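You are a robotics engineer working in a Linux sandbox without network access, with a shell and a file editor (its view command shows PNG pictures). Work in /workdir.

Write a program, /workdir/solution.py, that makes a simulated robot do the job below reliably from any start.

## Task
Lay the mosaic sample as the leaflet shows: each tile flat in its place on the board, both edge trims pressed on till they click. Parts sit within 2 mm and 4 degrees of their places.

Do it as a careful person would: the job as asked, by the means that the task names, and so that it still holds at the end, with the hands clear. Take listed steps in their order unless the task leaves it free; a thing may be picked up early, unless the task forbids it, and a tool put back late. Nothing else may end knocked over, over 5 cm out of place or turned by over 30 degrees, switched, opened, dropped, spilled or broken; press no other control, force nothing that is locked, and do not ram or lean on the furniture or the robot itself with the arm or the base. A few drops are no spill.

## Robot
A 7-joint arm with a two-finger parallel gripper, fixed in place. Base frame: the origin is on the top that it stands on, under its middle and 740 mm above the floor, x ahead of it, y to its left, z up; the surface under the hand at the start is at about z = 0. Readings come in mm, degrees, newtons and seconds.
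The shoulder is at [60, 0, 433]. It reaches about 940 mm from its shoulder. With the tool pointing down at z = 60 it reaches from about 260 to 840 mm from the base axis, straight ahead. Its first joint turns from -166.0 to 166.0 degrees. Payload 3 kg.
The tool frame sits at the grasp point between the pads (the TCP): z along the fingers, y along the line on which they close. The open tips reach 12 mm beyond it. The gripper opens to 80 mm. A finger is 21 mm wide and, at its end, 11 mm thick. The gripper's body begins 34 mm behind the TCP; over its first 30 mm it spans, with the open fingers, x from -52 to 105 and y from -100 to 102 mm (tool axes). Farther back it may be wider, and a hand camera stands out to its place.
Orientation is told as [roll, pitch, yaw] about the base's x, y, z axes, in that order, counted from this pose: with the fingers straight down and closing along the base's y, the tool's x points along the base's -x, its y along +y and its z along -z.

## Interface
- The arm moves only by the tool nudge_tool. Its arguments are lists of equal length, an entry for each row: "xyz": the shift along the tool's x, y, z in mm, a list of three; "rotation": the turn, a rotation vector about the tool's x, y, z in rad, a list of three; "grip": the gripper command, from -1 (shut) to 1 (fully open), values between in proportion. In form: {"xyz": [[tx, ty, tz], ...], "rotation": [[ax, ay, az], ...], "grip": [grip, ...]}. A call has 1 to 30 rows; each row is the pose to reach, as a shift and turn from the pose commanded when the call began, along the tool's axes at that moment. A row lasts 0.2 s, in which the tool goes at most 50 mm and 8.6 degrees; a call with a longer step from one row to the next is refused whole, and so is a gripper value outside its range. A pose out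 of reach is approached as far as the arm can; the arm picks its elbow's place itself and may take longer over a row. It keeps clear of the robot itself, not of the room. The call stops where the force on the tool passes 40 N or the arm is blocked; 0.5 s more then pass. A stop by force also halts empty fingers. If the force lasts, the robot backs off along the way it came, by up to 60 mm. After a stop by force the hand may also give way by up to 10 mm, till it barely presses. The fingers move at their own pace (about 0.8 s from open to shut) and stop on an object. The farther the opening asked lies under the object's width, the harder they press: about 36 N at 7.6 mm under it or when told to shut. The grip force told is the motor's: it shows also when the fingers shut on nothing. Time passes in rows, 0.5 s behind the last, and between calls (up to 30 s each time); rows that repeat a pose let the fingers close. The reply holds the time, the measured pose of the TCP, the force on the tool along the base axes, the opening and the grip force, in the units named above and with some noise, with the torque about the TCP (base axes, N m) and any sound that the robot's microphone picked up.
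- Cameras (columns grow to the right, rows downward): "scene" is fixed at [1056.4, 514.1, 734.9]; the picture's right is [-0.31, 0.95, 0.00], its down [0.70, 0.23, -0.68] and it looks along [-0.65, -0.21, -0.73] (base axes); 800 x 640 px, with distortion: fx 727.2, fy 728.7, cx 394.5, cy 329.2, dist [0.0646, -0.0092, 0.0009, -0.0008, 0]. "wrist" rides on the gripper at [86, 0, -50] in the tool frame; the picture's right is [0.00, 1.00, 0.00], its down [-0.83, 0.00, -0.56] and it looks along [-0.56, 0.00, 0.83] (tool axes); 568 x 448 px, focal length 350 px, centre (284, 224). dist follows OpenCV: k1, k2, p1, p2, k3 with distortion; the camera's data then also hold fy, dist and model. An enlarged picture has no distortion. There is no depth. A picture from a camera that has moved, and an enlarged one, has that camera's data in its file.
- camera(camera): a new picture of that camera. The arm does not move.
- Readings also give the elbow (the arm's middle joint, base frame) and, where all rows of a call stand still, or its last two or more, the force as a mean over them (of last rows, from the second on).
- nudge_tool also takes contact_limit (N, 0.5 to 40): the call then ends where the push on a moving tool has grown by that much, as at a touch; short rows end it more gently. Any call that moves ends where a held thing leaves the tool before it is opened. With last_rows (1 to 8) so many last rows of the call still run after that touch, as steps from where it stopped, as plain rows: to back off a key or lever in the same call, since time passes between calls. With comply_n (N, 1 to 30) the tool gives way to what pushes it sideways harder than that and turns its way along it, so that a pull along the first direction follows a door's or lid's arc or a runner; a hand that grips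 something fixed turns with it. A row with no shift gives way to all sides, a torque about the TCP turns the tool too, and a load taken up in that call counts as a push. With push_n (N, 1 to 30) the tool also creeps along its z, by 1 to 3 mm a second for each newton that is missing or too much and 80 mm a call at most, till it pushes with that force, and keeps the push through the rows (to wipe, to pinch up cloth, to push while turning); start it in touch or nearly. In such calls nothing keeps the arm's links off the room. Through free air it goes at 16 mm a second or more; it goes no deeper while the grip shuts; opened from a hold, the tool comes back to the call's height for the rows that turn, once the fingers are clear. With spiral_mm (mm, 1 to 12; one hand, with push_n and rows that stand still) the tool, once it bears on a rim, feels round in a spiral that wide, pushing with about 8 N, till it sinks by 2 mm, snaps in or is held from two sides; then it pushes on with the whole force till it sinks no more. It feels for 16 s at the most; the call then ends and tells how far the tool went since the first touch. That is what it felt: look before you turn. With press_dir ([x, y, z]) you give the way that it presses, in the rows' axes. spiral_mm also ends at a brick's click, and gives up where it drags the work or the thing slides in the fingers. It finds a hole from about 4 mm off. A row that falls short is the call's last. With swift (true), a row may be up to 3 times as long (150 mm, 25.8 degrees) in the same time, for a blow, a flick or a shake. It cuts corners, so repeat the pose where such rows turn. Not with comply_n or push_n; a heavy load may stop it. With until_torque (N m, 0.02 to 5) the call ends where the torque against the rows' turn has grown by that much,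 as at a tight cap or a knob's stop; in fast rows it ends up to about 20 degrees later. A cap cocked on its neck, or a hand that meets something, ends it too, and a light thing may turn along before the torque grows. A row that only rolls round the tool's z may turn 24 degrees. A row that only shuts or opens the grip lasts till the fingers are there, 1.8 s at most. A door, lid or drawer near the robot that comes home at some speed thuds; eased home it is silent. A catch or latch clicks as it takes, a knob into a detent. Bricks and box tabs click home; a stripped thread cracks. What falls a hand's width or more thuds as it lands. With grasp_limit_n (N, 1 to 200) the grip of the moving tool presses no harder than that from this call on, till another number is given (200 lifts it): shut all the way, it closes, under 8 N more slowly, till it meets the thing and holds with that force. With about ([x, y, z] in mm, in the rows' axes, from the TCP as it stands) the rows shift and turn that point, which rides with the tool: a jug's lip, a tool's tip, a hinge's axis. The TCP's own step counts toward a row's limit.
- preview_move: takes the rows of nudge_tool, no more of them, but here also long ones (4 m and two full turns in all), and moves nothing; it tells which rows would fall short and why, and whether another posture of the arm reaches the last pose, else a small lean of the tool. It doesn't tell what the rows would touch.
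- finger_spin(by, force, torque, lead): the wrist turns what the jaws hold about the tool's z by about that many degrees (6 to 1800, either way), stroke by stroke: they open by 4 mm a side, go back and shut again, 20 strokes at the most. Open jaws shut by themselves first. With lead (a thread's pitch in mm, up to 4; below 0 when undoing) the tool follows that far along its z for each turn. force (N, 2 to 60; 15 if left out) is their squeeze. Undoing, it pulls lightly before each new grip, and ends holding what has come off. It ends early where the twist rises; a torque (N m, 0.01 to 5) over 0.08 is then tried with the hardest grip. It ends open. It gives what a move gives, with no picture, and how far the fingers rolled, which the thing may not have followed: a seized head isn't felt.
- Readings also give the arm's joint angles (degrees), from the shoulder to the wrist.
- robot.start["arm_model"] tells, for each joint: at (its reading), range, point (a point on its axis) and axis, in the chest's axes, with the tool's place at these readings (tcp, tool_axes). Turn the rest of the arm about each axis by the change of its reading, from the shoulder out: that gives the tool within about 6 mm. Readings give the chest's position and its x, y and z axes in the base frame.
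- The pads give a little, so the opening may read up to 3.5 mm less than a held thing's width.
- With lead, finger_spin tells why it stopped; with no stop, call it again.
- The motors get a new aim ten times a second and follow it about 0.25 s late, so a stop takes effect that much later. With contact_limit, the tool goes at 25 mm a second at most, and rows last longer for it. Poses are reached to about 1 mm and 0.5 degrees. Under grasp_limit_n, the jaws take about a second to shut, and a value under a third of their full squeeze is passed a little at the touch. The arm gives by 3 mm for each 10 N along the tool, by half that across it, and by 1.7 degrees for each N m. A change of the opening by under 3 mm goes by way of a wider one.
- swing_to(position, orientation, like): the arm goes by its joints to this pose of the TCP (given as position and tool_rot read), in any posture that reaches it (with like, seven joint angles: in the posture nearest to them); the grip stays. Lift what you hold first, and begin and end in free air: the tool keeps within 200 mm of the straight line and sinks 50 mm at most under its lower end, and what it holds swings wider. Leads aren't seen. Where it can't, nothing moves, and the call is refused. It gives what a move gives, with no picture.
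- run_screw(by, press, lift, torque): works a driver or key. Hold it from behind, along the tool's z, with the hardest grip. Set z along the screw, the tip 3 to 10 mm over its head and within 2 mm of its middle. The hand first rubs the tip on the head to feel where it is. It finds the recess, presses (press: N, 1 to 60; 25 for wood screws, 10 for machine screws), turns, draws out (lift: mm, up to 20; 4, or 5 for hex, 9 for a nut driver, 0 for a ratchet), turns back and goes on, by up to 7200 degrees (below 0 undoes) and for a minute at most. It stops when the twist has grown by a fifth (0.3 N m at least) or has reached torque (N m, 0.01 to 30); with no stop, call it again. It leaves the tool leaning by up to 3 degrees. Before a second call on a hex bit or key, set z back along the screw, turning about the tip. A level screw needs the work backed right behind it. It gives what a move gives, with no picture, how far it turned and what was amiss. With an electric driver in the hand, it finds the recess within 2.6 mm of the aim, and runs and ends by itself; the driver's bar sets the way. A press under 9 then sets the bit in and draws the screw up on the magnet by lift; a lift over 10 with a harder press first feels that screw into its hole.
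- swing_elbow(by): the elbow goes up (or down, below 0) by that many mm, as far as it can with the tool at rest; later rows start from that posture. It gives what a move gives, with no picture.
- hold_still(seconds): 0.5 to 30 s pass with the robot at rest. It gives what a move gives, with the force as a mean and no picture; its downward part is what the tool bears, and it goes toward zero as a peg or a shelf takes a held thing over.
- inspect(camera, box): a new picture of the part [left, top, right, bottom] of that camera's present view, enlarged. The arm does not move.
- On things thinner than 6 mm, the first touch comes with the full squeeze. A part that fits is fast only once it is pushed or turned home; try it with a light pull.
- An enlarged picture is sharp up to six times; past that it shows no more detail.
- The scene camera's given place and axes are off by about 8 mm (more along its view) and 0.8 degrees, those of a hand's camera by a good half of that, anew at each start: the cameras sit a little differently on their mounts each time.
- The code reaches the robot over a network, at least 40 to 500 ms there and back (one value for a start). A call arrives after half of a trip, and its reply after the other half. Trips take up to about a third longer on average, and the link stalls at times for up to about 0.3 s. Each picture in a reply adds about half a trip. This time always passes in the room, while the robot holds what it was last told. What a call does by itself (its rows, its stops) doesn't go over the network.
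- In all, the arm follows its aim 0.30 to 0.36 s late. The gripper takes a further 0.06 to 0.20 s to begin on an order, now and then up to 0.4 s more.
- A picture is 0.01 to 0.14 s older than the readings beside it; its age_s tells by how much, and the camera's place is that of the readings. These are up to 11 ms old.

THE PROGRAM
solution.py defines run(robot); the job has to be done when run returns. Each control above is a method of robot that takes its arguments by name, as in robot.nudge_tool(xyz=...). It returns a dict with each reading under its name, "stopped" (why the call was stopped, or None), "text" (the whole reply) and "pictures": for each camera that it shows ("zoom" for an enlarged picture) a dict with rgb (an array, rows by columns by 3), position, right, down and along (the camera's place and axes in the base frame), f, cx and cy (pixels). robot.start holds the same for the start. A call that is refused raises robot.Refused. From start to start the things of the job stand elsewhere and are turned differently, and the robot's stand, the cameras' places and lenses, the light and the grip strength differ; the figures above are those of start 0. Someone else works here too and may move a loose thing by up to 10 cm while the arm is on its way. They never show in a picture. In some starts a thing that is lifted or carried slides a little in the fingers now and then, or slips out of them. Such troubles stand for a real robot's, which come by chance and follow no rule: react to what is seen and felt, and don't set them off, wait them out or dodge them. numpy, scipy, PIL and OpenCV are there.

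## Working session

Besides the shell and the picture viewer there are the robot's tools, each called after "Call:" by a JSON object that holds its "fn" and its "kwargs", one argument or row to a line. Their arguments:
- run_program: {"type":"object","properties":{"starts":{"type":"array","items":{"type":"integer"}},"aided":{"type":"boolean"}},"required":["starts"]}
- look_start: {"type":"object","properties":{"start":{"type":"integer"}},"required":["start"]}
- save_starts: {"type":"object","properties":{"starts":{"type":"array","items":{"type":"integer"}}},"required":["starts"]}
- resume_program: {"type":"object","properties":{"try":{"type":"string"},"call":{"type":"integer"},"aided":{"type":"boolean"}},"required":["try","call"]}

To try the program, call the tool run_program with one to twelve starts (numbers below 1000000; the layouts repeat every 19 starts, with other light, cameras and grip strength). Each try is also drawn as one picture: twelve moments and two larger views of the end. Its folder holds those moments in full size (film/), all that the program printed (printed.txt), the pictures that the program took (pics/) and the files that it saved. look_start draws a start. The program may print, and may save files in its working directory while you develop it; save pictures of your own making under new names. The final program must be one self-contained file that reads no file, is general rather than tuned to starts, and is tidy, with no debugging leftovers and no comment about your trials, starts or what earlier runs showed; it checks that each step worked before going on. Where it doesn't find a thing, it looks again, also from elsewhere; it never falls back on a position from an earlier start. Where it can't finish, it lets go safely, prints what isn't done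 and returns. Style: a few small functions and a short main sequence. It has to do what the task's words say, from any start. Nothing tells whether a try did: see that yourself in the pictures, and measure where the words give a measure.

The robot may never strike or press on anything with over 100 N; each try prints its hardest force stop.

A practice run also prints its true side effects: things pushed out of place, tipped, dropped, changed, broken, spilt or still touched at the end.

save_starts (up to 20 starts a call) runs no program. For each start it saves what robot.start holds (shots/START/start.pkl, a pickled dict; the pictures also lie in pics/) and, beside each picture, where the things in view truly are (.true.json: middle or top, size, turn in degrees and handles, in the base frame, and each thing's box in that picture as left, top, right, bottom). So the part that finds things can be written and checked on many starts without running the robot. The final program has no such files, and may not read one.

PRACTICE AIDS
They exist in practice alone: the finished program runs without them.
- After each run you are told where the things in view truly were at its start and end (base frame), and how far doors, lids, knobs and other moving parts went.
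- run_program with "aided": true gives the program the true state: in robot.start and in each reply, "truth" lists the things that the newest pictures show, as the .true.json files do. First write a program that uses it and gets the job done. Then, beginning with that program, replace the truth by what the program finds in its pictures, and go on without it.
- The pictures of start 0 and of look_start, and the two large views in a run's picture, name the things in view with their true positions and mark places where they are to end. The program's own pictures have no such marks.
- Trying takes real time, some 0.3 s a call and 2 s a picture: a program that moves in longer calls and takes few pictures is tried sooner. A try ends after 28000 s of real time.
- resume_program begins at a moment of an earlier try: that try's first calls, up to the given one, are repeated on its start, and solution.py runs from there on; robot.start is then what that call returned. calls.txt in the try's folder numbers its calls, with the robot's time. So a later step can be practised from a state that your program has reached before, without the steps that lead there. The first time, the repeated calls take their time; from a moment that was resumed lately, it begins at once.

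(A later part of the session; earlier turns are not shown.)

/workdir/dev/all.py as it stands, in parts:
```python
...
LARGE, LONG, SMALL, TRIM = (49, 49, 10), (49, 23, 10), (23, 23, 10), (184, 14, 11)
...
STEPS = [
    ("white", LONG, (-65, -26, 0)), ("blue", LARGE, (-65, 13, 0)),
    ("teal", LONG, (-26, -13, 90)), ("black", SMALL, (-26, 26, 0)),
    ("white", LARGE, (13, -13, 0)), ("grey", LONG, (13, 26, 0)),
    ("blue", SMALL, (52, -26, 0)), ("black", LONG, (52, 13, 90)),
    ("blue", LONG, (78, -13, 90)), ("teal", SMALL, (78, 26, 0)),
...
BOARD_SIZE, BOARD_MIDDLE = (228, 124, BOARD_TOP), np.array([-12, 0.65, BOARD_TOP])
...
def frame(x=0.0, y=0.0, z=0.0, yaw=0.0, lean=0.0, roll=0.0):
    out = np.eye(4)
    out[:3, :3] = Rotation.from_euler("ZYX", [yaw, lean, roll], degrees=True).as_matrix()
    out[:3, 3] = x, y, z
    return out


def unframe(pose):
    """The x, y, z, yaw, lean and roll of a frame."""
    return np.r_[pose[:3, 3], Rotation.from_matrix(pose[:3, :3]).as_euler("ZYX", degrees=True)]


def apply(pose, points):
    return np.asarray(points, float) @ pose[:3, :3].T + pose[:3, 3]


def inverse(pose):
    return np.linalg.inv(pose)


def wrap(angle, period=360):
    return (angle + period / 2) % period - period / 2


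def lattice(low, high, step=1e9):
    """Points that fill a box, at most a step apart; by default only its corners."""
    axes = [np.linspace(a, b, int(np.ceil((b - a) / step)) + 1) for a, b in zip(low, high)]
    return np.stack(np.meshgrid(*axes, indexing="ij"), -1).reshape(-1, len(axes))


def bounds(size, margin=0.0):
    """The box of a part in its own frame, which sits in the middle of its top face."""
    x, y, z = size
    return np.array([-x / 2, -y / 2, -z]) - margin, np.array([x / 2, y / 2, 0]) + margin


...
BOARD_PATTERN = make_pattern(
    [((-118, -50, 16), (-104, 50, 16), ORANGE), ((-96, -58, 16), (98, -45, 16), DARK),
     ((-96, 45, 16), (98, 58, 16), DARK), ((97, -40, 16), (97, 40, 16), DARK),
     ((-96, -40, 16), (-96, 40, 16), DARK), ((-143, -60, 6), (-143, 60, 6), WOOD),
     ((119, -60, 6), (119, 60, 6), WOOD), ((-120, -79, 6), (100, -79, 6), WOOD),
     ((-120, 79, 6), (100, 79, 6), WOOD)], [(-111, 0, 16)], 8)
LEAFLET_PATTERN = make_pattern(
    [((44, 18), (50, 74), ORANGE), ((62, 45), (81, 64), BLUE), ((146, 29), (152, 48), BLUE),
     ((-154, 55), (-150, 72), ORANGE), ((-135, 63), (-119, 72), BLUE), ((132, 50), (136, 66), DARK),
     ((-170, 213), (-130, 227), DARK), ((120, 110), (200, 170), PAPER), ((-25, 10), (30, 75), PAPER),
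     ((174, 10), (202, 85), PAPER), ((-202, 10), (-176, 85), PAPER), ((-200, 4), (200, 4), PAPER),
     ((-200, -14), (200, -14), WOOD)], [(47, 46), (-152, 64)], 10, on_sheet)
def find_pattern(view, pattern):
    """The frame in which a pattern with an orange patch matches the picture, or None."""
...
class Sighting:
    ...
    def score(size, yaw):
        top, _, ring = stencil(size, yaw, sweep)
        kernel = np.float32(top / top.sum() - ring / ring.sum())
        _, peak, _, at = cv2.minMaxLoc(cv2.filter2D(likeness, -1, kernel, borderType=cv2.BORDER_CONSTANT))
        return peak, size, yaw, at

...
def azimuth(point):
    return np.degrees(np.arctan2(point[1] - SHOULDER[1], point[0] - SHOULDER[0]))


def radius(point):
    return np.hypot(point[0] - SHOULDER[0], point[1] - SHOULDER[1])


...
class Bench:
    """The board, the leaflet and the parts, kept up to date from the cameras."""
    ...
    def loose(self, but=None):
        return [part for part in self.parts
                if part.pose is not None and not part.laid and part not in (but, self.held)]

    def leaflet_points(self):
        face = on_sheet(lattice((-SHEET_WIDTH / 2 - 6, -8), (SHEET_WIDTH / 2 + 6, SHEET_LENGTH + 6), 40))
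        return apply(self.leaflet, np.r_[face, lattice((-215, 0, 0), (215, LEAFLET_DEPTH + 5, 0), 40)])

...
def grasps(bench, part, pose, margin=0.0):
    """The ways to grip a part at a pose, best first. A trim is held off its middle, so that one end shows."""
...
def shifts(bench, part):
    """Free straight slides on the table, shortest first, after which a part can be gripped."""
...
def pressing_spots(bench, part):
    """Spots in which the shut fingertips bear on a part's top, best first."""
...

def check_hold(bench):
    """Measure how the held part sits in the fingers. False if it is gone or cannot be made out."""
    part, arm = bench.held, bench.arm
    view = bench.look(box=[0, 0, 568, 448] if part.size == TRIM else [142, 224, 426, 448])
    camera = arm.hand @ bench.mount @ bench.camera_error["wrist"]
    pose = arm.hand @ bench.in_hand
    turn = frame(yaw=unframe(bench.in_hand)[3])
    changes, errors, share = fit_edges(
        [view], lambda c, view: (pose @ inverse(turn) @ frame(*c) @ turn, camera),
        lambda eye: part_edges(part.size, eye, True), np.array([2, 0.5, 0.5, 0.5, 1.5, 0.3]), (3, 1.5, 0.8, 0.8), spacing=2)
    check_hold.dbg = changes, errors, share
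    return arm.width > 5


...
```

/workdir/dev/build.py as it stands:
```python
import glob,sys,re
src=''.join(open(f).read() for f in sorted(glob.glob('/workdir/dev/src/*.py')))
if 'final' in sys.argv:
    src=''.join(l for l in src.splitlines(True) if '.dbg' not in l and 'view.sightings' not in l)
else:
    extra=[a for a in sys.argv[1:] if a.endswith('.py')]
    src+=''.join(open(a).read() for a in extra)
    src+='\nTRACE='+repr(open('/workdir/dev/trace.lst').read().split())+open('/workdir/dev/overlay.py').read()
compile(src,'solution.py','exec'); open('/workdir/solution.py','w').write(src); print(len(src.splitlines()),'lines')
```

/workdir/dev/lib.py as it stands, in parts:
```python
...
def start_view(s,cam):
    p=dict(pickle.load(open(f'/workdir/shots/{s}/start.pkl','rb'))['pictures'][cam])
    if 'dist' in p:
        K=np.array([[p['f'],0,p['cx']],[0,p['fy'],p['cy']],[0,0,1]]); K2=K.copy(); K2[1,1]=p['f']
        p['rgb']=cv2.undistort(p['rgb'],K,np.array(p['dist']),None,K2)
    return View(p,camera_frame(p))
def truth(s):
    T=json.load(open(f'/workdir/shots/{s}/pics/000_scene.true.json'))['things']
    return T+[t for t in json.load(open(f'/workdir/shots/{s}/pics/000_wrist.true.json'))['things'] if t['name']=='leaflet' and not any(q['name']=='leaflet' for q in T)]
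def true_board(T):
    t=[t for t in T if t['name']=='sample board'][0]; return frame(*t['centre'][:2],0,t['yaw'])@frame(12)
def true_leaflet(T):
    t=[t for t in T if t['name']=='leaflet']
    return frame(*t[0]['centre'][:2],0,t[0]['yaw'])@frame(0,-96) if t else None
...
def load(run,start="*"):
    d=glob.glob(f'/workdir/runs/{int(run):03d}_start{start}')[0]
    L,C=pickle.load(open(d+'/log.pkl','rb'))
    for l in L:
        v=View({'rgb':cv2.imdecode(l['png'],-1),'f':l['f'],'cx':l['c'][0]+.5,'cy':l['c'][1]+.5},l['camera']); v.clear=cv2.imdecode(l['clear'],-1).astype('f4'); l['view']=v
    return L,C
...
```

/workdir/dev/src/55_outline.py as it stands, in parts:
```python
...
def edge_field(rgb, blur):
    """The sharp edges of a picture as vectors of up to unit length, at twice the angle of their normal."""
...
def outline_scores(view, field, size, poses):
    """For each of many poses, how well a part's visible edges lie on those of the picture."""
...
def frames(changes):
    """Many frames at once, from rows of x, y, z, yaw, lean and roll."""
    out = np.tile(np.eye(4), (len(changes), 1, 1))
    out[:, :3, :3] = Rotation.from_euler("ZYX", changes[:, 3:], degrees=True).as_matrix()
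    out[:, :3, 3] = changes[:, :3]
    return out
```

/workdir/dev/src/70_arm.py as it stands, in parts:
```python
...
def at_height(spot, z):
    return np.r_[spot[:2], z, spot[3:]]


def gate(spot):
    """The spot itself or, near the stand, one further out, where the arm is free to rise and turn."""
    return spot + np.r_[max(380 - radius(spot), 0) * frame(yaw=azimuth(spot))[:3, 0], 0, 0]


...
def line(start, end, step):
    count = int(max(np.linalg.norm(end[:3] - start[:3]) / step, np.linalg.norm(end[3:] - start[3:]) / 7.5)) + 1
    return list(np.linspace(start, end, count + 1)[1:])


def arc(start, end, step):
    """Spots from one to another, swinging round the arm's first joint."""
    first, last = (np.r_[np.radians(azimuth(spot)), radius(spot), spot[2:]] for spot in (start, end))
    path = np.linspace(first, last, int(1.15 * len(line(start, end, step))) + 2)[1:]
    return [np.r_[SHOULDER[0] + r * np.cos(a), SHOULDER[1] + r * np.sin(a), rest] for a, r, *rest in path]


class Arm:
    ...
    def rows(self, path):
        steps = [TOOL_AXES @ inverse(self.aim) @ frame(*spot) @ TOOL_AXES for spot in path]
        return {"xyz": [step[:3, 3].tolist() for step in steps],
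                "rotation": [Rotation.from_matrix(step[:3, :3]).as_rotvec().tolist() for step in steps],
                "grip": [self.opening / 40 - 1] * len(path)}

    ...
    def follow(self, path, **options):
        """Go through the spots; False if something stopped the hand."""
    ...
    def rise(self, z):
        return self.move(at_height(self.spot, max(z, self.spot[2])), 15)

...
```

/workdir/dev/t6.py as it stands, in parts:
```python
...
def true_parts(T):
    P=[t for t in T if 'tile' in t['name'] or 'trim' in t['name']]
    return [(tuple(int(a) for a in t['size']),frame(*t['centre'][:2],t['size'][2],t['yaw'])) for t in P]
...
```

View /workdir/v/a.png

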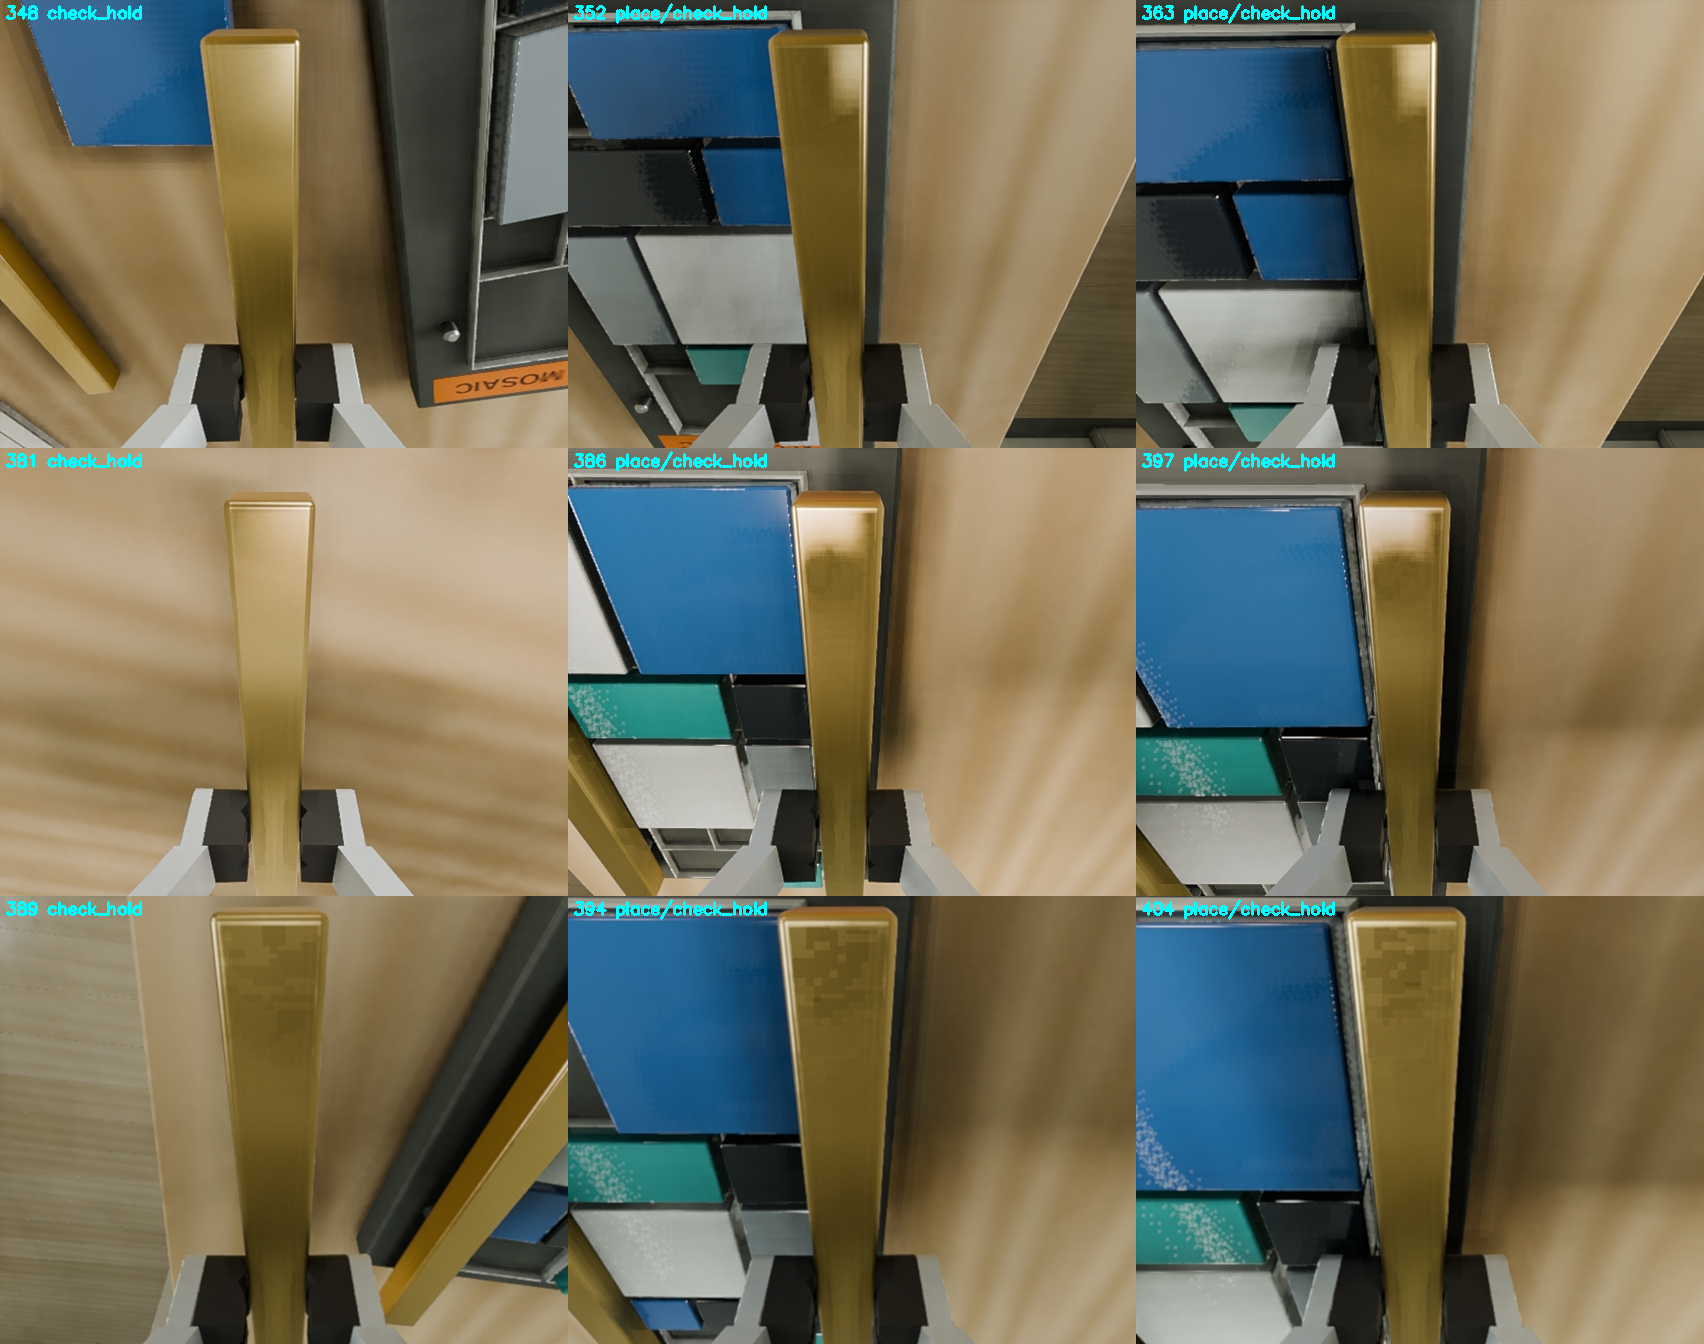

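```bash
cd /workdir/dev; cat >> src/55_outline.py <<'E'


def best_pose(view, field, size, pose, reach, step):
    """The best of a lattice of changes to a pose, and its score."""
    counts = np.round(np.divide(reach, step))
    poses = pose @ frames(lattice(-counts, counts, 1) * step)
    scores = outline_scores(view, field, size, poses)
    return poses[scores.argmax()], scores.max()
E
cat > t9.py <<'E'
from lib import *
import time,sys
def measure(l):
    v=l['view']; size=STEPS[l['held']][1]; v.clear[:]=0; v.clear[2:-2,2:-2]=1
    v.camera=l['mount']@l['err']
    x,y,z,yaw,_,_=unframe(l['in_hand']); sz=size if round(yaw/90)%2==0 else (size[1],size[0],size[2])
    pose=frame(x,0,z)
    f=edge_field(v.rgb,3.0)
    p,s=best_pose(v,f,sz,pose@frame(0,0,-2),(8,0,5,0,12,0),(0.7,1,0.7,1,1.5 if size!=TRIM else 1,1))
    f=edge_field(v.rgb,1.5)
    p,s=best_pose(v,f,sz,p,(1.5,0.4,1.5,0,2,0),(0.25,0.2,0.25,1,0.4,1))
    s0=outline_scores(v,f,sz,pose[None])[0]
    return unframe(inverse(pose)@p)[[0,1,2,4]],s,s0
for r,s in ((13,3),(13,1),(13,2),(13,7)):
    L,C=load(r,s); last=None
    for l in L:
        if l['tag'].endswith('check_hold'):
            t=time.time(); c,sc,s0=measure(l)
            if not l['tag'].startswith('place'): print('\n',s,l['held'],l['n'],end=' ')
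            print('| %5.1f %4.1f %4.1f %5.1f  %.2f %.2f'%(*c,sc,s0),end=' ')
print(time.time()-t)
E
python3 t9.py
```

```text
 3 0 47 |  -1.4  0.2  1.5   1.5  0.62 0.45 |   0.2  0.4  0.1   0.0  0.55 0.40 |  -1.2  0.2  1.3   1.2  0.60 0.43 
 3 1 97 |  -0.1  0.2 -0.1   0.0  0.59 0.53 
 3 2 124 |  -0.1  0.2  0.6   0.8  0.64 0.44 |  -0.8  0.4  1.3   1.2  0.61 0.47 |   0.1  0.0  0.4  -1.1  0.59 0.46 
 3 4 161 |   0.0  0.0  0.1   0.0  0.56 0.52 |   0.0  0.0  0.1   0.0  0.58 0.55 |  -0.2  0.0  0.3   0.0  0.63 0.56 
 3 5 194 |  -1.2  0.2  0.6   0.8  0.59 0.44 |  -1.2  0.2  0.6   0.8  0.59 0.40 |  -1.6  0.2  1.0   0.0  0.56 0.42 
 3 6 233 |   1.0  0.0 -1.3  -1.9  0.56 0.38 |   0.6 -0.2 -0.8   0.4  0.53 0.31 |   3.0  0.0 -1.1  -4.8  0.52 0.34 
 3 7 262 |   0.1  0.2  0.4   0.8  0.63 0.50 |   0.4  0.2  0.2   0.4  0.58 0.47 |   0.0  0.2  0.3   0.4  0.56 0.47 
 3 8 297 |  -0.5  0.2  0.6   0.4  0.56 0.52 |  -0.2  0.2  0.3   0.0  0.60 0.56 |  -0.7  0.2  0.8   0.0  0.62 0.54 
 3 10 348 |   0.7  0.0 -4.8   4.0  0.51 0.45 |   0.7  0.0 -3.6   3.6  0.51 0.45 |   1.2  0.0 -0.1   0.8  0.53 0.44 
 1 0 46 |  -1.2  0.2  0.6   0.4  0.52 0.44 |  -0.9  0.2  0.5   0.4  0.52 0.44 |   0.3  0.0 -0.4  -2.3  0.57 0.45 
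 1 1 76 |   0.0  0.2  0.1   0.0  0.64 0.60 |   0.5  0.2 -0.2   0.0  0.63 0.56 |  -1.0  0.2  0.3  -0.4  0.59 0.51 
 1 2 107 |   0.6  0.2 -0.1   0.4  0.62 0.47 |   0.6  0.2 -0.1   0.4  0.63 0.53 |   0.4  0.2  0.1  -1.5  0.59 0.48 
 1 3 137 |   0.3  0.2  0.7   0.7  0.57 0.21 |   0.5  0.2  0.5   0.4  0.55 0.25 |   0.0  0.2  0.8   0.4  0.54 0.24 
 1 4 173 |   0.2  0.2  0.1   0.0  0.59 0.49 |   0.2  0.2  0.1   0.0  0.52 0.44 |   1.5  0.2  0.1  -0.3  0.57 0.49 
 1 5 203 |  -0.8  0.2  0.2   0.8  0.59 0.32 |  -0.5  0.2 -0.1   0.4  0.55 0.30 |   0.8  0.0 -0.9  -2.7  0.55 0.33 
 1 8 273 |   0.5  0.2 -0.2  -0.4  0.65 0.52 
 1 9 291 |  -1.4 -0.4  1.3   2.3  0.60 0.53 |   0.3  0.2  0.0   0.7  0.55 0.46 |   0.8  0.2 -0.2   0.7  0.57 0.50 
 1 10 328 |  -7.4 -0.2  3.9  -8.0  0.48 0.33 |  -6.1  0.4  0.2  -1.4  0.49 0.31 |  -6.3  0.2  0.6   0.6  0.53 0.37 
 1 11 381 |   1.5  0.4  1.7  -4.0  0.47 0.41 |   0.3  0.2 -4.9   4.4  0.54 0.44 |   1.2  0.2  0.0  -1.2  0.50 0.40 
 2 0 61 |   1.4  0.2 -1.6  -1.6  0.55 0.51 |  -0.3  0.0  0.2   0.4  0.54 0.51 |  -0.7  0.0  1.0  -2.6  0.60 0.52 
 2 2 130 |  -0.5 -0.2  0.2   0.8  0.60 0.46 |  -0.8 -0.2  0.4   1.2  0.61 0.46 |  -0.6 -0.2  0.8  -2.3  0.65 0.43 
 2 3 165 |   0.7  0.0 -0.6   0.0  0.64 0.60 |   0.7  0.0 -0.6   0.0  0.59 0.55 |   0.7  0.0 -0.6   0.0  0.59 0.56 
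 2 4 198 |   0.2  0.0 -0.2  -0.4  0.58 0.57 |   0.2  0.0 -0.2  -0.4  0.60 0.58 |   0.2  0.0 -0.2  -0.4  0.64 0.64 
 2 6 234 |   0.9  0.0 -1.0  -0.4  0.59 0.44 |   1.9  0.2 -2.0  -2.3  0.51 0.36 |  -1.9 -0.4  0.8   0.0  0.53 0.34 
 2 7 269 |   0.9  0.0 -0.6   0.4  0.60 0.53 |   0.7  0.0 -0.6   0.0  0.64 0.57 |   0.4  0.0 -0.6  -0.4  0.61 0.57 
 2 8 300 |  -0.5  0.0 -0.1   0.4  0.61 0.42 |  -0.2  0.0 -0.6  -0.4  0.63 0.42 |  -0.2  0.0 -0.6  -0.4  0.64 0.40 
 2 9 327 |  -0.8 -0.4  0.7   1.6  0.59 0.54 |  -0.8 -0.4  0.7   1.6  0.57 0.49 |   1.5  0.0 -1.6  -2.3  0.52 0.46 
 2 10 354 |  -6.5  0.0  4.1  -9.0  0.50 0.27 |  -4.6  0.0 -3.4   2.4  0.54 0.39 |  -6.3  0.0  2.0  -1.2  0.56 0.36 
 2 11 457 |   0.3  0.2  0.9  -7.0  0.51 0.46 |  -0.7 -0.2 -4.6   4.0  0.56 0.46 |  -0.2 -0.2  2.1  -1.8  0.52 0.48 
 7 1 49 |  -0.4  0.2 -0.6   0.4  0.50 0.24 |  -0.4  0.4 -0.6   0.4  0.51 0.25 |  -0.4  0.4 -0.6   0.4  0.48 0.27 
 7 2 88 |   0.2  0.2 -0.3   0.4  0.58 0.40 |   0.4  0.2 -0.6   0.4  0.53 0.36 |   0.0  0.4 -0.6  -1.9  0.58 0.36 
 7 3 126 |   0.6  0.2 -0.8   0.4  0.60 0.29 |   0.6  0.2 -0.8   0.4  0.59 0.29 |   0.9  0.2 -0.8   0.1  0.54 0.32 
 7 4 156 |  -0.7  0.2 -0.3   0.4  0.56 0.20 |  -0.7  0.2 -0.3   0.4  0.58 0.20 |  -1.1  0.2 -0.2   0.4  0.63 0.33 
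 7 5 197 |  -1.2  0.2 -0.1   0.4  0.59 0.19 |  -0.7  0.2 -0.3   0.4  0.55 0.21 |  -2.3  0.2  0.3   0.0  0.50 0.25 
 7 6 225 |   0.9  0.2 -0.8   0.1  0.47 0.33 |   0.9  0.2 -0.8   0.0  0.51 0.35 |  -6.4  0.2  3.9   1.9  0.47 0.31 
 7 7 257 |   0.4  0.2 -0.6   0.4  0.63 0.31 |   0.5  0.2 -0.6   0.7  0.58 0.29 |   1.0  0.2 -1.1  -0.3  0.46 0.24 
 7 9 307 |   1.3  0.2 -0.8   0.8  0.54 0.39 |   1.3  0.2 -0.8   0.8  0.55 0.37 |   1.4  0.2 -1.3  -1.5  0.53 0.33 
 7 10 342 |  -2.1  0.2 -2.2  -0.4  0.41 0.33 |  -3.0  0.0 -2.1   2.2  0.46 0.39 |  -1.4  0.0 -0.4   1.0  0.46 0.40 
 7 11 389 |   2.1  0.0 -2.9   1.6  0.51 0.34 |   1.4  0.0 -4.8   4.0  0.53 0.38 |   0.5  0.4  1.0  -2.6  0.52 0.34 0.5749759674072266
```

```bash
cd /workdir/dev; cat > t10.py <<'E'
from lib import *
from t6 import true_parts
import time,sys
ORDER=[1,0,3,2,5,4,7,6,9,8,10,11]
class Fake:
    def __init__(s,k): s.start=pickle.load(open(f'/workdir/shots/{k}/start.pkl','rb'))
def fake_bench(s):
    b=Bench(Fake(s)); T=truth(s); b.board=true_board(T); b.leaflet=true_leaflet(T)
    if b.leaflet is None:
        v=start_view(s,'scene'); b.leaflet=b.board@inverse(find_pattern(v,BOARD_PATTERN))@find_pattern(v,LEAFLET_PATTERN)
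    P=true_parts(T); assert len(P)==12,(s,len(P))
    for p,k in zip(b.parts,ORDER): assert P[k][0]==p.size; p.pose=P[k][1]
    b.table=[np.zeros(3), *(part.pose[:3, 3] for part in b.loose()), *b.leaflet_points(), *apply(b.board @ frame(*BOARD_MIDDLE), lattice(*bounds(BOARD_SIZE)))]
    return b
if __name__=='__main__':
  for s in map(int,sys.argv[1:]) if sys.argv[1:] else range(19):
    try: b=fake_bench(s)
    except AssertionError as e: print(e); continue
    for i,p in enumerate(b.parts):
        g=grasps(b,p,p.pose)
        if not g or radius(p.pose[:3,3])<240:
            t=time.time(); sh=list(itertools.islice(shifts(b,p),12)); ps=list(itertools.islice(pressing_spots(b,p),40))
            print(s,i,p,p.pose[:2,3].round(),'r%.0f'%radius(p.pose[:3,3]),'grasps',len(g),'shifts',len(sh),sh[0][:2].round() if sh else '','press',len(ps),ps[0][3:].round() if ps else '','%.1fs'%(time.time()-t))
        p.laid=True
E
python3 t10.py
```

```text
0 2 teal long tile [235.  47.] r181 grasps 1 shifts 0  press 40 [148.   0.] 0.9s
0 9 teal small tile [570. 632.] r812 grasps 0 shifts 0  press 29 [216.  25.] 0.9s
0 10 gold edge trim [407. 533.] r636 grasps 0 shifts 0  press 40 [117.   0.] 1.8s
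1 4 white large tile [ 149. -196.] r215 grasps 1 shifts 0  press 40 [83.  0.] 1.0s
1 6 blue small tile [342.  -5.] r282 grasps 0 shifts 0  press 40 [73.  0.] 1.6s
1 7 black long tile [275. -45.] r220 grasps 3 shifts 0  press 40 [1. 0.] 0.8s
2 1 blue large tile [ 846. -112.] r794 grasps 0 shifts 0  press 40 [172.  15.] 1.0s
2 5 grey long tile [ 808. -258.] r791 grasps 0 shifts 0  press 40 [146.  15.] 0.9s
3 2 teal long tile [246.  86.] r205 grasps 1 shifts 0  press 40 [143.   0.] 0.9s
3 3 black small tile [691. 468.] r786 grasps 0 shifts 0  press 40 [ 37. -12.] 0.9s
3 9 teal small tile [675. 519.] r805 grasps 0 shifts 0  press 40 [190.  25.] 0.9s
3 11 gold edge trim [346. 447.] r531 grasps 0 shifts 0  press 40 [-3.  0.] 0.8s
4 1 blue large tile [ 786. -360.] r810 grasps 0 shifts 0  press 40 [139.  25.] 1.3s
4 6 blue small tile [ 175. -170.] r205 grasps 0 shifts 0  press 40 [-10.   0.] 2.3s
4 10 gold edge trim [630. -97.] r578 grasps 0 shifts 0  press 40 [50.  0.] 1.0s
5 2 teal long tile [ 124. -163.] r175 grasps 0 shifts 0  press 11 [91.  0.] 3.4s
5 6 blue small tile [  53. -231.] r231 grasps 0 shifts 0  press 40 [43.  0.] 0.5s
5 7 black long tile [ -23. -197.] r214 grasps 0 shifts 0  press 40 [80.  0.] 1.6s
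6 5 grey long tile [229.  26.] r171 grasps 0 shifts 0  press 40 [156.   0.] 1.2s
6 8 blue long tile [234. 152.] r231 grasps 1 shifts 0  press 40 [159.   0.] 1.0s
6 10 gold edge trim [171. 173.] r206 grasps 0 shifts 0  press 26 [202.   0.] 5.8s
7 0 white long tile [185. 176.] r216 grasps 0 shifts 0  press 13 [170.   0.] 4.0s
7 2 teal long tile [273.  74.] r225 grasps 3 shifts 0  press 40 [2. 0.] 0.6s
7 8 blue long tile [638. 529.] r784 grasps 0 shifts 0  press 40 [ 27. -12.] 0.9s
8 0 white long tile [176. 157.] r195 grasps 0 shifts 0  press 0  3.5s
8 4 white large tile [280.  43.] r224 grasps 4 shifts 0  press 40 [-2.  0.] 0.8s
8 6 blue small tile [285. -64.] r234 grasps 4 shifts 0  press 40 [-0.  0.] 0.4s
8 7 black long tile [234. 217.] r278 grasps 0 shifts 0  press 40 [-25.   0.] 1.1s
9 3 black small tile [695. 524.] r823 grasps 0 shifts 0  press 23 [205.  35.] 0.7s
9 9 teal small tile [701. 430.] r772 grasps 0 shifts 0  press 40 [  4. -12.] 0.7s
10 2 teal long tile [195. 238.] r274 grasps 0 shifts 0  press 40 [195.   0.] 1.9s
10 3 black small tile [264. 569.] r604 grasps 0 shifts 0  press 40 [-5.  0.] 1.1s
10 5 grey long tile [582. 621.] r811 grasps 0 shifts 0  press 40 [215.  25.] 0.8s
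10 8 blue long tile [626. 553.] r791 grasps 0 shifts 0  press 40 [ 15. -12.] 0.6s
10 9 teal small tile [495. 651.] r783 grasps 0 shifts 0  press 40 [ 41. -12.] 1.3s
10 11 gold edge trim [376. 663.] r734 grasps 0 shifts 0  press 40 [-10.   0.] 1.1s
11 0 white long tile [212. -70.] r167 grasps 0 shifts 0  press 40 [156.   0.] 2.5s
11 3 black small tile [ 804. -297.] r801 grasps 0 shifts 0  press 40 [128.  25.] 0.8s
11 5 grey long tile [ 838. -151.] r793 grasps 0 shifts 0  press 40 [154.  15.] 0.9s
11 8 blue long tile [ 784. -243.] r764 grasps 0 shifts 0  press 40 [-4.  0.] 1.0s
11 11 gold edge trim [505. -32.] r446 grasps 0 shifts 0  press 40 [41.  0.] 0.9s
12 3 black small tile [484. -73.] r430 grasps 0 shifts 0  press 40 [79.  0.] 1.4s
12 8 blue long tile [ 838. -300.] r834 grasps 0 shifts 0  press 20 [144.  35.] 0.8s
13 0 white long tile [749. 359.] r777 grasps 0 shifts 0  press 40 [ -2. -12.] 0.4s
13 5 grey long tile [ 53. 276.] r276 grasps 0 shifts 0  press 40 [256.   0.] 1.5s
13 11 gold edge trim [381. 104.] r337 grasps 0 shifts 0  press 40 [-72.   0.] 1.3s
14 9 teal small tile [ 416. -697.] r783 grasps 0 shifts 0  press 40 [-33. -12.] 0.5s
14 10 gold edge trim [ 101. -221.] r225 grasps 0 shifts 0  press 40 [56.  0.] 0.7s
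15 3 black small tile [279.  86.] r235 grasps 1 shifts 0  press 40 [-7.  0.] 1.0s
15 5 grey long tile [233. 154.] r232 grasps 0 shifts 0  press 40 [146.   0.] 0.8s
15 11 gold edge trim [456.  51.] r399 grasps 0 shifts 0  press 40 [-83.   0.] 1.0s
16 0 white long tile [222. -13.] r163 grasps 0 shifts 0  press 40 [161.   0.] 0.9s
16 2 teal long tile [179. 125.] r173 grasps 0 shifts 0  press 0  2.7s
16 7 black long tile [247. 225.] r293 grasps 0 shifts 0  press 40 [-25.   0.] 0.9s
17 2 teal long tile [ 158. -197.] r220 grasps 1 shifts 0  press 40 [70.  0.] 0.6s
17 9 teal small tile [ 847. -128.] r797 grasps 0 shifts 0  press 40 [126.  25.] 0.5s
18 0 white long tile [ 253. -137.] r237 grasps 2 shifts 0  press 40 [-4.  0.] 0.3s
18 2 teal long tile [275. -28.] r217 grasps 3 shifts 0  press 40 [-6.  0.] 0.5s
18 6 blue small tile [157. -47.] r108 grasps 0 shifts 0  press 0  0.3s
18 7 black long tile [204.  23.] r146 grasps 0 shifts 0  press 40 [173.   0.] 1.9s
18 8 blue long tile [850.  62.] r792 grasps 0 shifts 0  press 40 [169.  15.] 0.7s
```

```bash
cd /workdir/dev; python3 - <<'E'
from lib import *
for s,rng in ((2,[(30,125),(376,392)]),(1,[(228,262)])):
    L,C=load(13,s); last=None
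    for n,tag,r in C:
        if any(a<=n<=b for a,b in rng) and tag.endswith('go'):
            p=r['position']; print(s,n,tag,np.round(p),'rel %.0f'%wrap(r['tool_rot'][2]-azimuth(p)),np.round(r['joint angles']))
import pickle
st=pickle.load(open('/workdir/shots/0/start.pkl','rb')); print(st['arm_model'])
E
grep elbow ../runs/013_start2/trace.txt | head -20
```

```text
2 31 measure_leaflet/go [530. -21. 320.] rel 97 [-18.  -4.  18. 142. -13.  42. -85.]
2 35 survey/go [ 507. -173.  330.] rel 0 [-29.  -3.   8. 139.   0.  44.  -0.]
2 39 sight/go [530.  30.  90.] rel 66 [ -6.  32.   7. 138. -19.  11. -52.]
2 42 go [530.  31.  40.] rel 66 [ -3.  40.   3. 134. -20.   6. -50.]
2 48 sight/go [532.  31.  90.] rel 66 [ -7.  32.   7. 138. -19.  11. -51.]
2 51 sight/go [578.  -8.  90.] rel 158 [ -30.   39.   24.  127.  -43.   22. -128.]
2 55 go [578.  -9.  40.] rel 159 [ -19.   45.   13.  124.  -37.   15. -132.]
2 64 place/go [ 512. -223.   62.] rel 30 [ -9.  40. -12. 129.  32.  14. -54.]
2 81 sight/go [657. -13.  89.] rel -53 [ 27.  47. -26. 111.  40.  31.  27.]
2 91 sight/go [658. -12.  90.] rel 37 [ -7.  43.   5. 112.  -8.  26. -32.]
2 94 sight/go [684. -48. 170.] rel 131 [ -27.   38.   23.  109.  -24.   38. -115.]
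2 98 sight/go [703.  -8. 170.] rel -173 [ -26.   42.   27.  104.  -28.   41. -169.]
2 112 survey/go [571.  82. 331.] rel 50 [ -2.   2.  12. 132.  -1.  46. -49.]
2 113 survey/go [525. 115. 330.] rel 0 [  0.  -4.  14. 139.   1.  44.  -1.]
2 118 sight/go [ 800. -121.  130.] rel 23 [-11.  60.   3.  70.  -3.  50. -22.]
2 121 sight/go [ 412. -251.   89.] rel 123 [ -48.   30.    7.  144.  -28.    7. -102.]
2 124 go [ 412. -248.   39.] rel 121 [-42.  39.   1. 140. -29.   1. -98.]
2 383 sight/go [377. -26. 170.] rel -10 [ 17.   3. -20. 170.   7.   7.   5.]
2 392 sight/go [408.   6. 169.] rel -75 [ 33.   6. -28. 164.  15.  10.  65.]
1 237 sight/go [340.  -6.  89.] rel -32 [ -6.  24.   9. 170.  16. -14.  19.]
1 240 sight/go [275. -46.  90.] rel -34 [-47.  36.  42. 174.  47. -32.  -8.]
1 261 sight/go [ 755. -145.   91.] rel -5 [  4.  59. -19.  82.  24.  43.  -8.]
{'at': [32.25, 8.88, 0.17, 135.67, -0.05, 35.45, 32.44], 'range': [[-164.0, 164.0], [-99.0, 99.0], [-164.0, 164.0], [6.0, 174.0], [-164.0, 164.0], [-33.0, 179.0], [-209.0, 119.0]], 'point': [[60.0, 0.0, 0.0], [60.0, 0.0, 0.0], [101.2, 26.0, 312.2], [170.1, 69.7, 299.5], [414.7, 225.3, 34.6], [414.7, 225.3, 34.6], [489.0, 272.5, -72.4]], 'axis': [[0.0, 0.0, 1.0], [-0.5336, 0.8457, 0.0], [0.1305, 0.0823, 0.988], [-0.5361, 0.8442, 0.0005], [0.4895, 0.3113, -0.8146], [-0.5367, 0.8438, -0.0001], [0.0001, 0.0, -1.0]], 'slides': [False, False, False, False, False, False, False], 'tcp': [489.0, 272.5, -172.4], 'tool_axes': [[-1.0, -0.0004, -0.0001], [-0.0004, 1.0, 0.0], [0.0001, 0.0, -1.0]]}
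  18    24    elbow (-33.40 20.90 9.30 129.40 -6.80 30.30 -90.40)
  25    33    elbow (-37.40 39.10 15.50 124.30 -29.10 20.00 -159.30)
  29    38    elbow (-28.50 27.10 10.10 119.30 -7.90 34.30 -174.70)
  33    46    elbow (-18.00 -4.20 17.80 141.80 -12.90 41.80 -85.00)
  53    78   elbow (-22.90 37.20 17.50 127.90 -33.00 19.10 -134.20)
  62    93    elbow (-12.50 40.00 8.20 127.10 -21.80 14.10 -142.90)
  83   126    elbow (10.80 43.20 -11.00 112.50 17.80 25.80 40.60)
  96   139    elbow (-19.90 36.50 15.80 109.30 -16.20 36.30 -120.00)
 100   144    elbow (-21.70 40.20 22.20 104.80 -22.70 39.40 -172.50)
 105   146    elbow (-13.50 38.30 13.50 105.40 -13.60 37.90 -178.10)
 110   148    elbow (-13.50 38.30 13.50 105.30 -13.70 37.90 -178.00)
 116   159    elbow (0.10 -3.70 13.80 139.30 1.20 44.10 -1.00)
 157   220   elbow (-35.50 57.40 13.50 83.50 -17.50 41.10 -102.00)
 166   234    elbow (-35.20 61.30 13.20 81.10 -18.30 39.70 -103.60)
 291   420   elbow (-13.00 44.00 11.30 110.70 -17.60 27.20 -109.00)
 381   558    elbow (-9.70 41.50 -12.40 107.30 15.20 32.80 -35.10)
 394   569   elbow (32.80 6.40 -27.50 164.30 15.40 10.20 64.70)
 413   591   elbow (38.10 7.20 -31.10 162.90 19.70 11.70 65.70)
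 432   613   elbow (41.40 7.70 -33.60 162.50 21.50 12.10 64.20)
```

```bash
cd /workdir/dev; python3 - <<'E'
import re
def sub(f,a,b):
    s=open('src/'+f).read(); assert s.count(a)==1,(f,a,s.count(a)); open('src/'+f,'w').write(s.replace(a,b))
sub('70_arm.py','''        return {"xyz": [step[:3, 3].tolist() for step in steps],
                "rotation": [Rotation.from_matrix(step[:3, :3]).as_rotvec().tolist() for step in steps],
                "grip": [self.opening / 40 - 1] * len(path)}''','''        turns = Rotation.from_matrix([step[:3, :3] for step in steps]).as_rotvec()
        for spot, turn in zip(path, turns):
            if abs(spot[3] - self.spot[3]) > 90 and turn[2] * (spot[3] - self.spot[3]) > 0:
                turn *= 1 - 2 * np.pi / np.linalg.norm(turn)
        return {"xyz": [step[:3, 3].tolist() for step in steps], "rotation": turns.tolist(),
                "grip": [self.opening / 40 - 1] * len(path)}''')
E
cat > ed.py <<'E'
def sub(f,a,b):
    s=open('/workdir/dev/src/'+f).read(); assert s.count(a)==1,(f,a,s.count(a)); open('/workdir/dev/src/'+f,'w').write(s.replace(a,b))
def between(f,a,b,new):
    s=open('/workdir/dev/src/'+f).read(); i=s.index(a); j=len(s) if b is None else s.index(b,i); open('/workdir/dev/src/'+f,'w').write(s[:i]+new+s[j:])
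E
cat > exp1.py <<'E'

def run(robot):
    bench=Bench(robot); arm=bench.arm
    def go(p,rel,lean=0):
        s=np.r_[p,azimuth(p)+rel,lean]; ok=arm.follow(arc(arm.spot,s,38)+[s])
    arm.rise(340); go([440,-40,340],0); go([440,-40,90],0)
    def ok(s,top=62):
        m=gate(at_height(s,top)); m[4]=0
        path=arc(arm.spot,m,38)+line(m,at_height(s,top),20)+line(at_height(s,top),s,20)
        r=robot.preview_move(**arm.rows(path[::-(len(path)//30+1)][::-1])); w=r.get('would fall short')
        return 'ok' if not w else 'J'+w.split('joint ')[1].split(' at')[0] if 'joint ' in w else 'body' if 'body' in w else w[:30]
    def least(f,lo,hi,n=4):
        w=''
        for _ in range(n):
            m=(lo+hi)/2; r=ok(*f(m))
            if r=='ok': hi=m
            else: lo=m; w=r
        return '%d%s'%(hi,w)
    for top in (62,90):
        print('top',top,[(rel,least(lambda r:(np.array([60+r,-10,15,rel,0]),top),160,288)) for rel in (-100,-60,-30,0,30,60,90,120,150,180,200)])
    for y in (-47,125,160):
        print('y',y,[(yaw,lean,least(lambda x:(np.array([x,y,23,yaw,lean]),45),156,220)) for yaw in (180,) for lean in (0,-12,-20,-28,-36)])
E
python3 build.py exp1.py
```

```text
1247 lines
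```

Call:
{"fn": "run_program", "kwargs": {
  "starts": [3]
}}

```text
start 3: the program ran to its end; ended at 17 s after 151 calls; force stops 0; side effects: none; picture: runs/014_start3/film.png
truly, at the start (base frame, mm): sample board middle [476.0, 285.0, 11.0], turned 45.0 degrees; large mosaic tile middle [474.0, 528.0, 5.0], turned -2.0 degrees; long mosaic tile middle [389.0, 102.0, 5.0], turned -72.0 degrees; small mosaic tile middle [691.0, 468.0, 5.0], turned 25.0 degrees; long mosaic tile middle [246.0, 86.0, 5.0], turned -175.0 degrees; long mosaic tile middle [555.0, 463.0, 5.0], turned 109.0 degrees; large mosaic tile middle [331.0, 184.0, 5.0], turned 45.0 degrees; long mosaic tile middle [305.0, 14.0, 5.0], turned -172.0 degrees; small mosaic tile middle [196.0, 336.0, 5.0], turned 58.0 degrees; small mosaic tile middle [675.0, 519.0, 5.0], turned 108.0 degrees; long mosaic tile middle [596.0, 246.0, 5.0], turned 180.0 degrees; edge trim middle [381.0, 345.0, 6.0], turned 31.0 degrees; edge trim middle [346.0, 447.0, 6.0], turned 41.0 degrees
truly, at the end (base frame, mm): sample board middle [476.0, 285.0, 11.0], turned 45.0 degrees; large mosaic tile middle [474.0, 528.0, 5.0], turned -2.0 degrees; long mosaic tile middle [389.0, 102.0, 5.0], turned -72.0 degrees; small mosaic tile middle [691.0, 468.0, 5.0], turned 25.0 degrees; long mosaic tile middle [246.0, 86.0, 5.0], turned -175.0 degrees; long mosaic tile middle [555.0, 463.0, 5.0], turned 109.0 degrees; large mosaic tile middle [331.0, 184.0, 5.0], turned 45.0 degrees; long mosaic tile middle [305.0, 14.0, 5.0], turned -172.0 degrees; small mosaic tile middle [196.0, 336.0, 5.0], turned 58.0 degrees; small mosaic tile middle [675.0, 519.0, 5.0], turned 108.0 degrees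; long mosaic tile middle [596.0, 246.0, 5.0], turned 180.0 degrees; edge trim middle [381.0, 345.0, 6.0], turned 31.0 degrees; edge trim middle [346.0, 447.0, 6.0], turned 41.0 degrees
top 62 [(-100, '208body'), (-60, '200J4, 6'), (-30, '192body'), (0, '208J4, 6'), (30, '192body'), (60, '208body'), (90, '216body'), (120, '200body'), (150, '176body'), (180, '168'), (200, '168')]
top 90 [(-100, '208body'), (-60, '200J4, 6'), (-30, '200J4, 6'), (0, '216J4, 6'), (30, '192body'), (60, '208body'), (90, '216body'), (120, '200body'), (150, '176body'), (180, '168'), (200, '176body')]
y -47 [(180, 0, '216body'), (180, -12, '196body'), (180, -20, '184body'), (180, -28, '176body'), (180, -36, '168body')]
y 125 [(180, 0, '208body'), (180, -12, '192body'), (180, -20, '184body'), (180, -28, '176body'), (180, -36, '164body')]
y 160 [(180, 0, '208body'), (180, -12, '192body'), (180, -20, '184body'), (180, -28, '176body'), (180, -36, '164body')]
calls 151 pics 0 real 124 cpu 2
```

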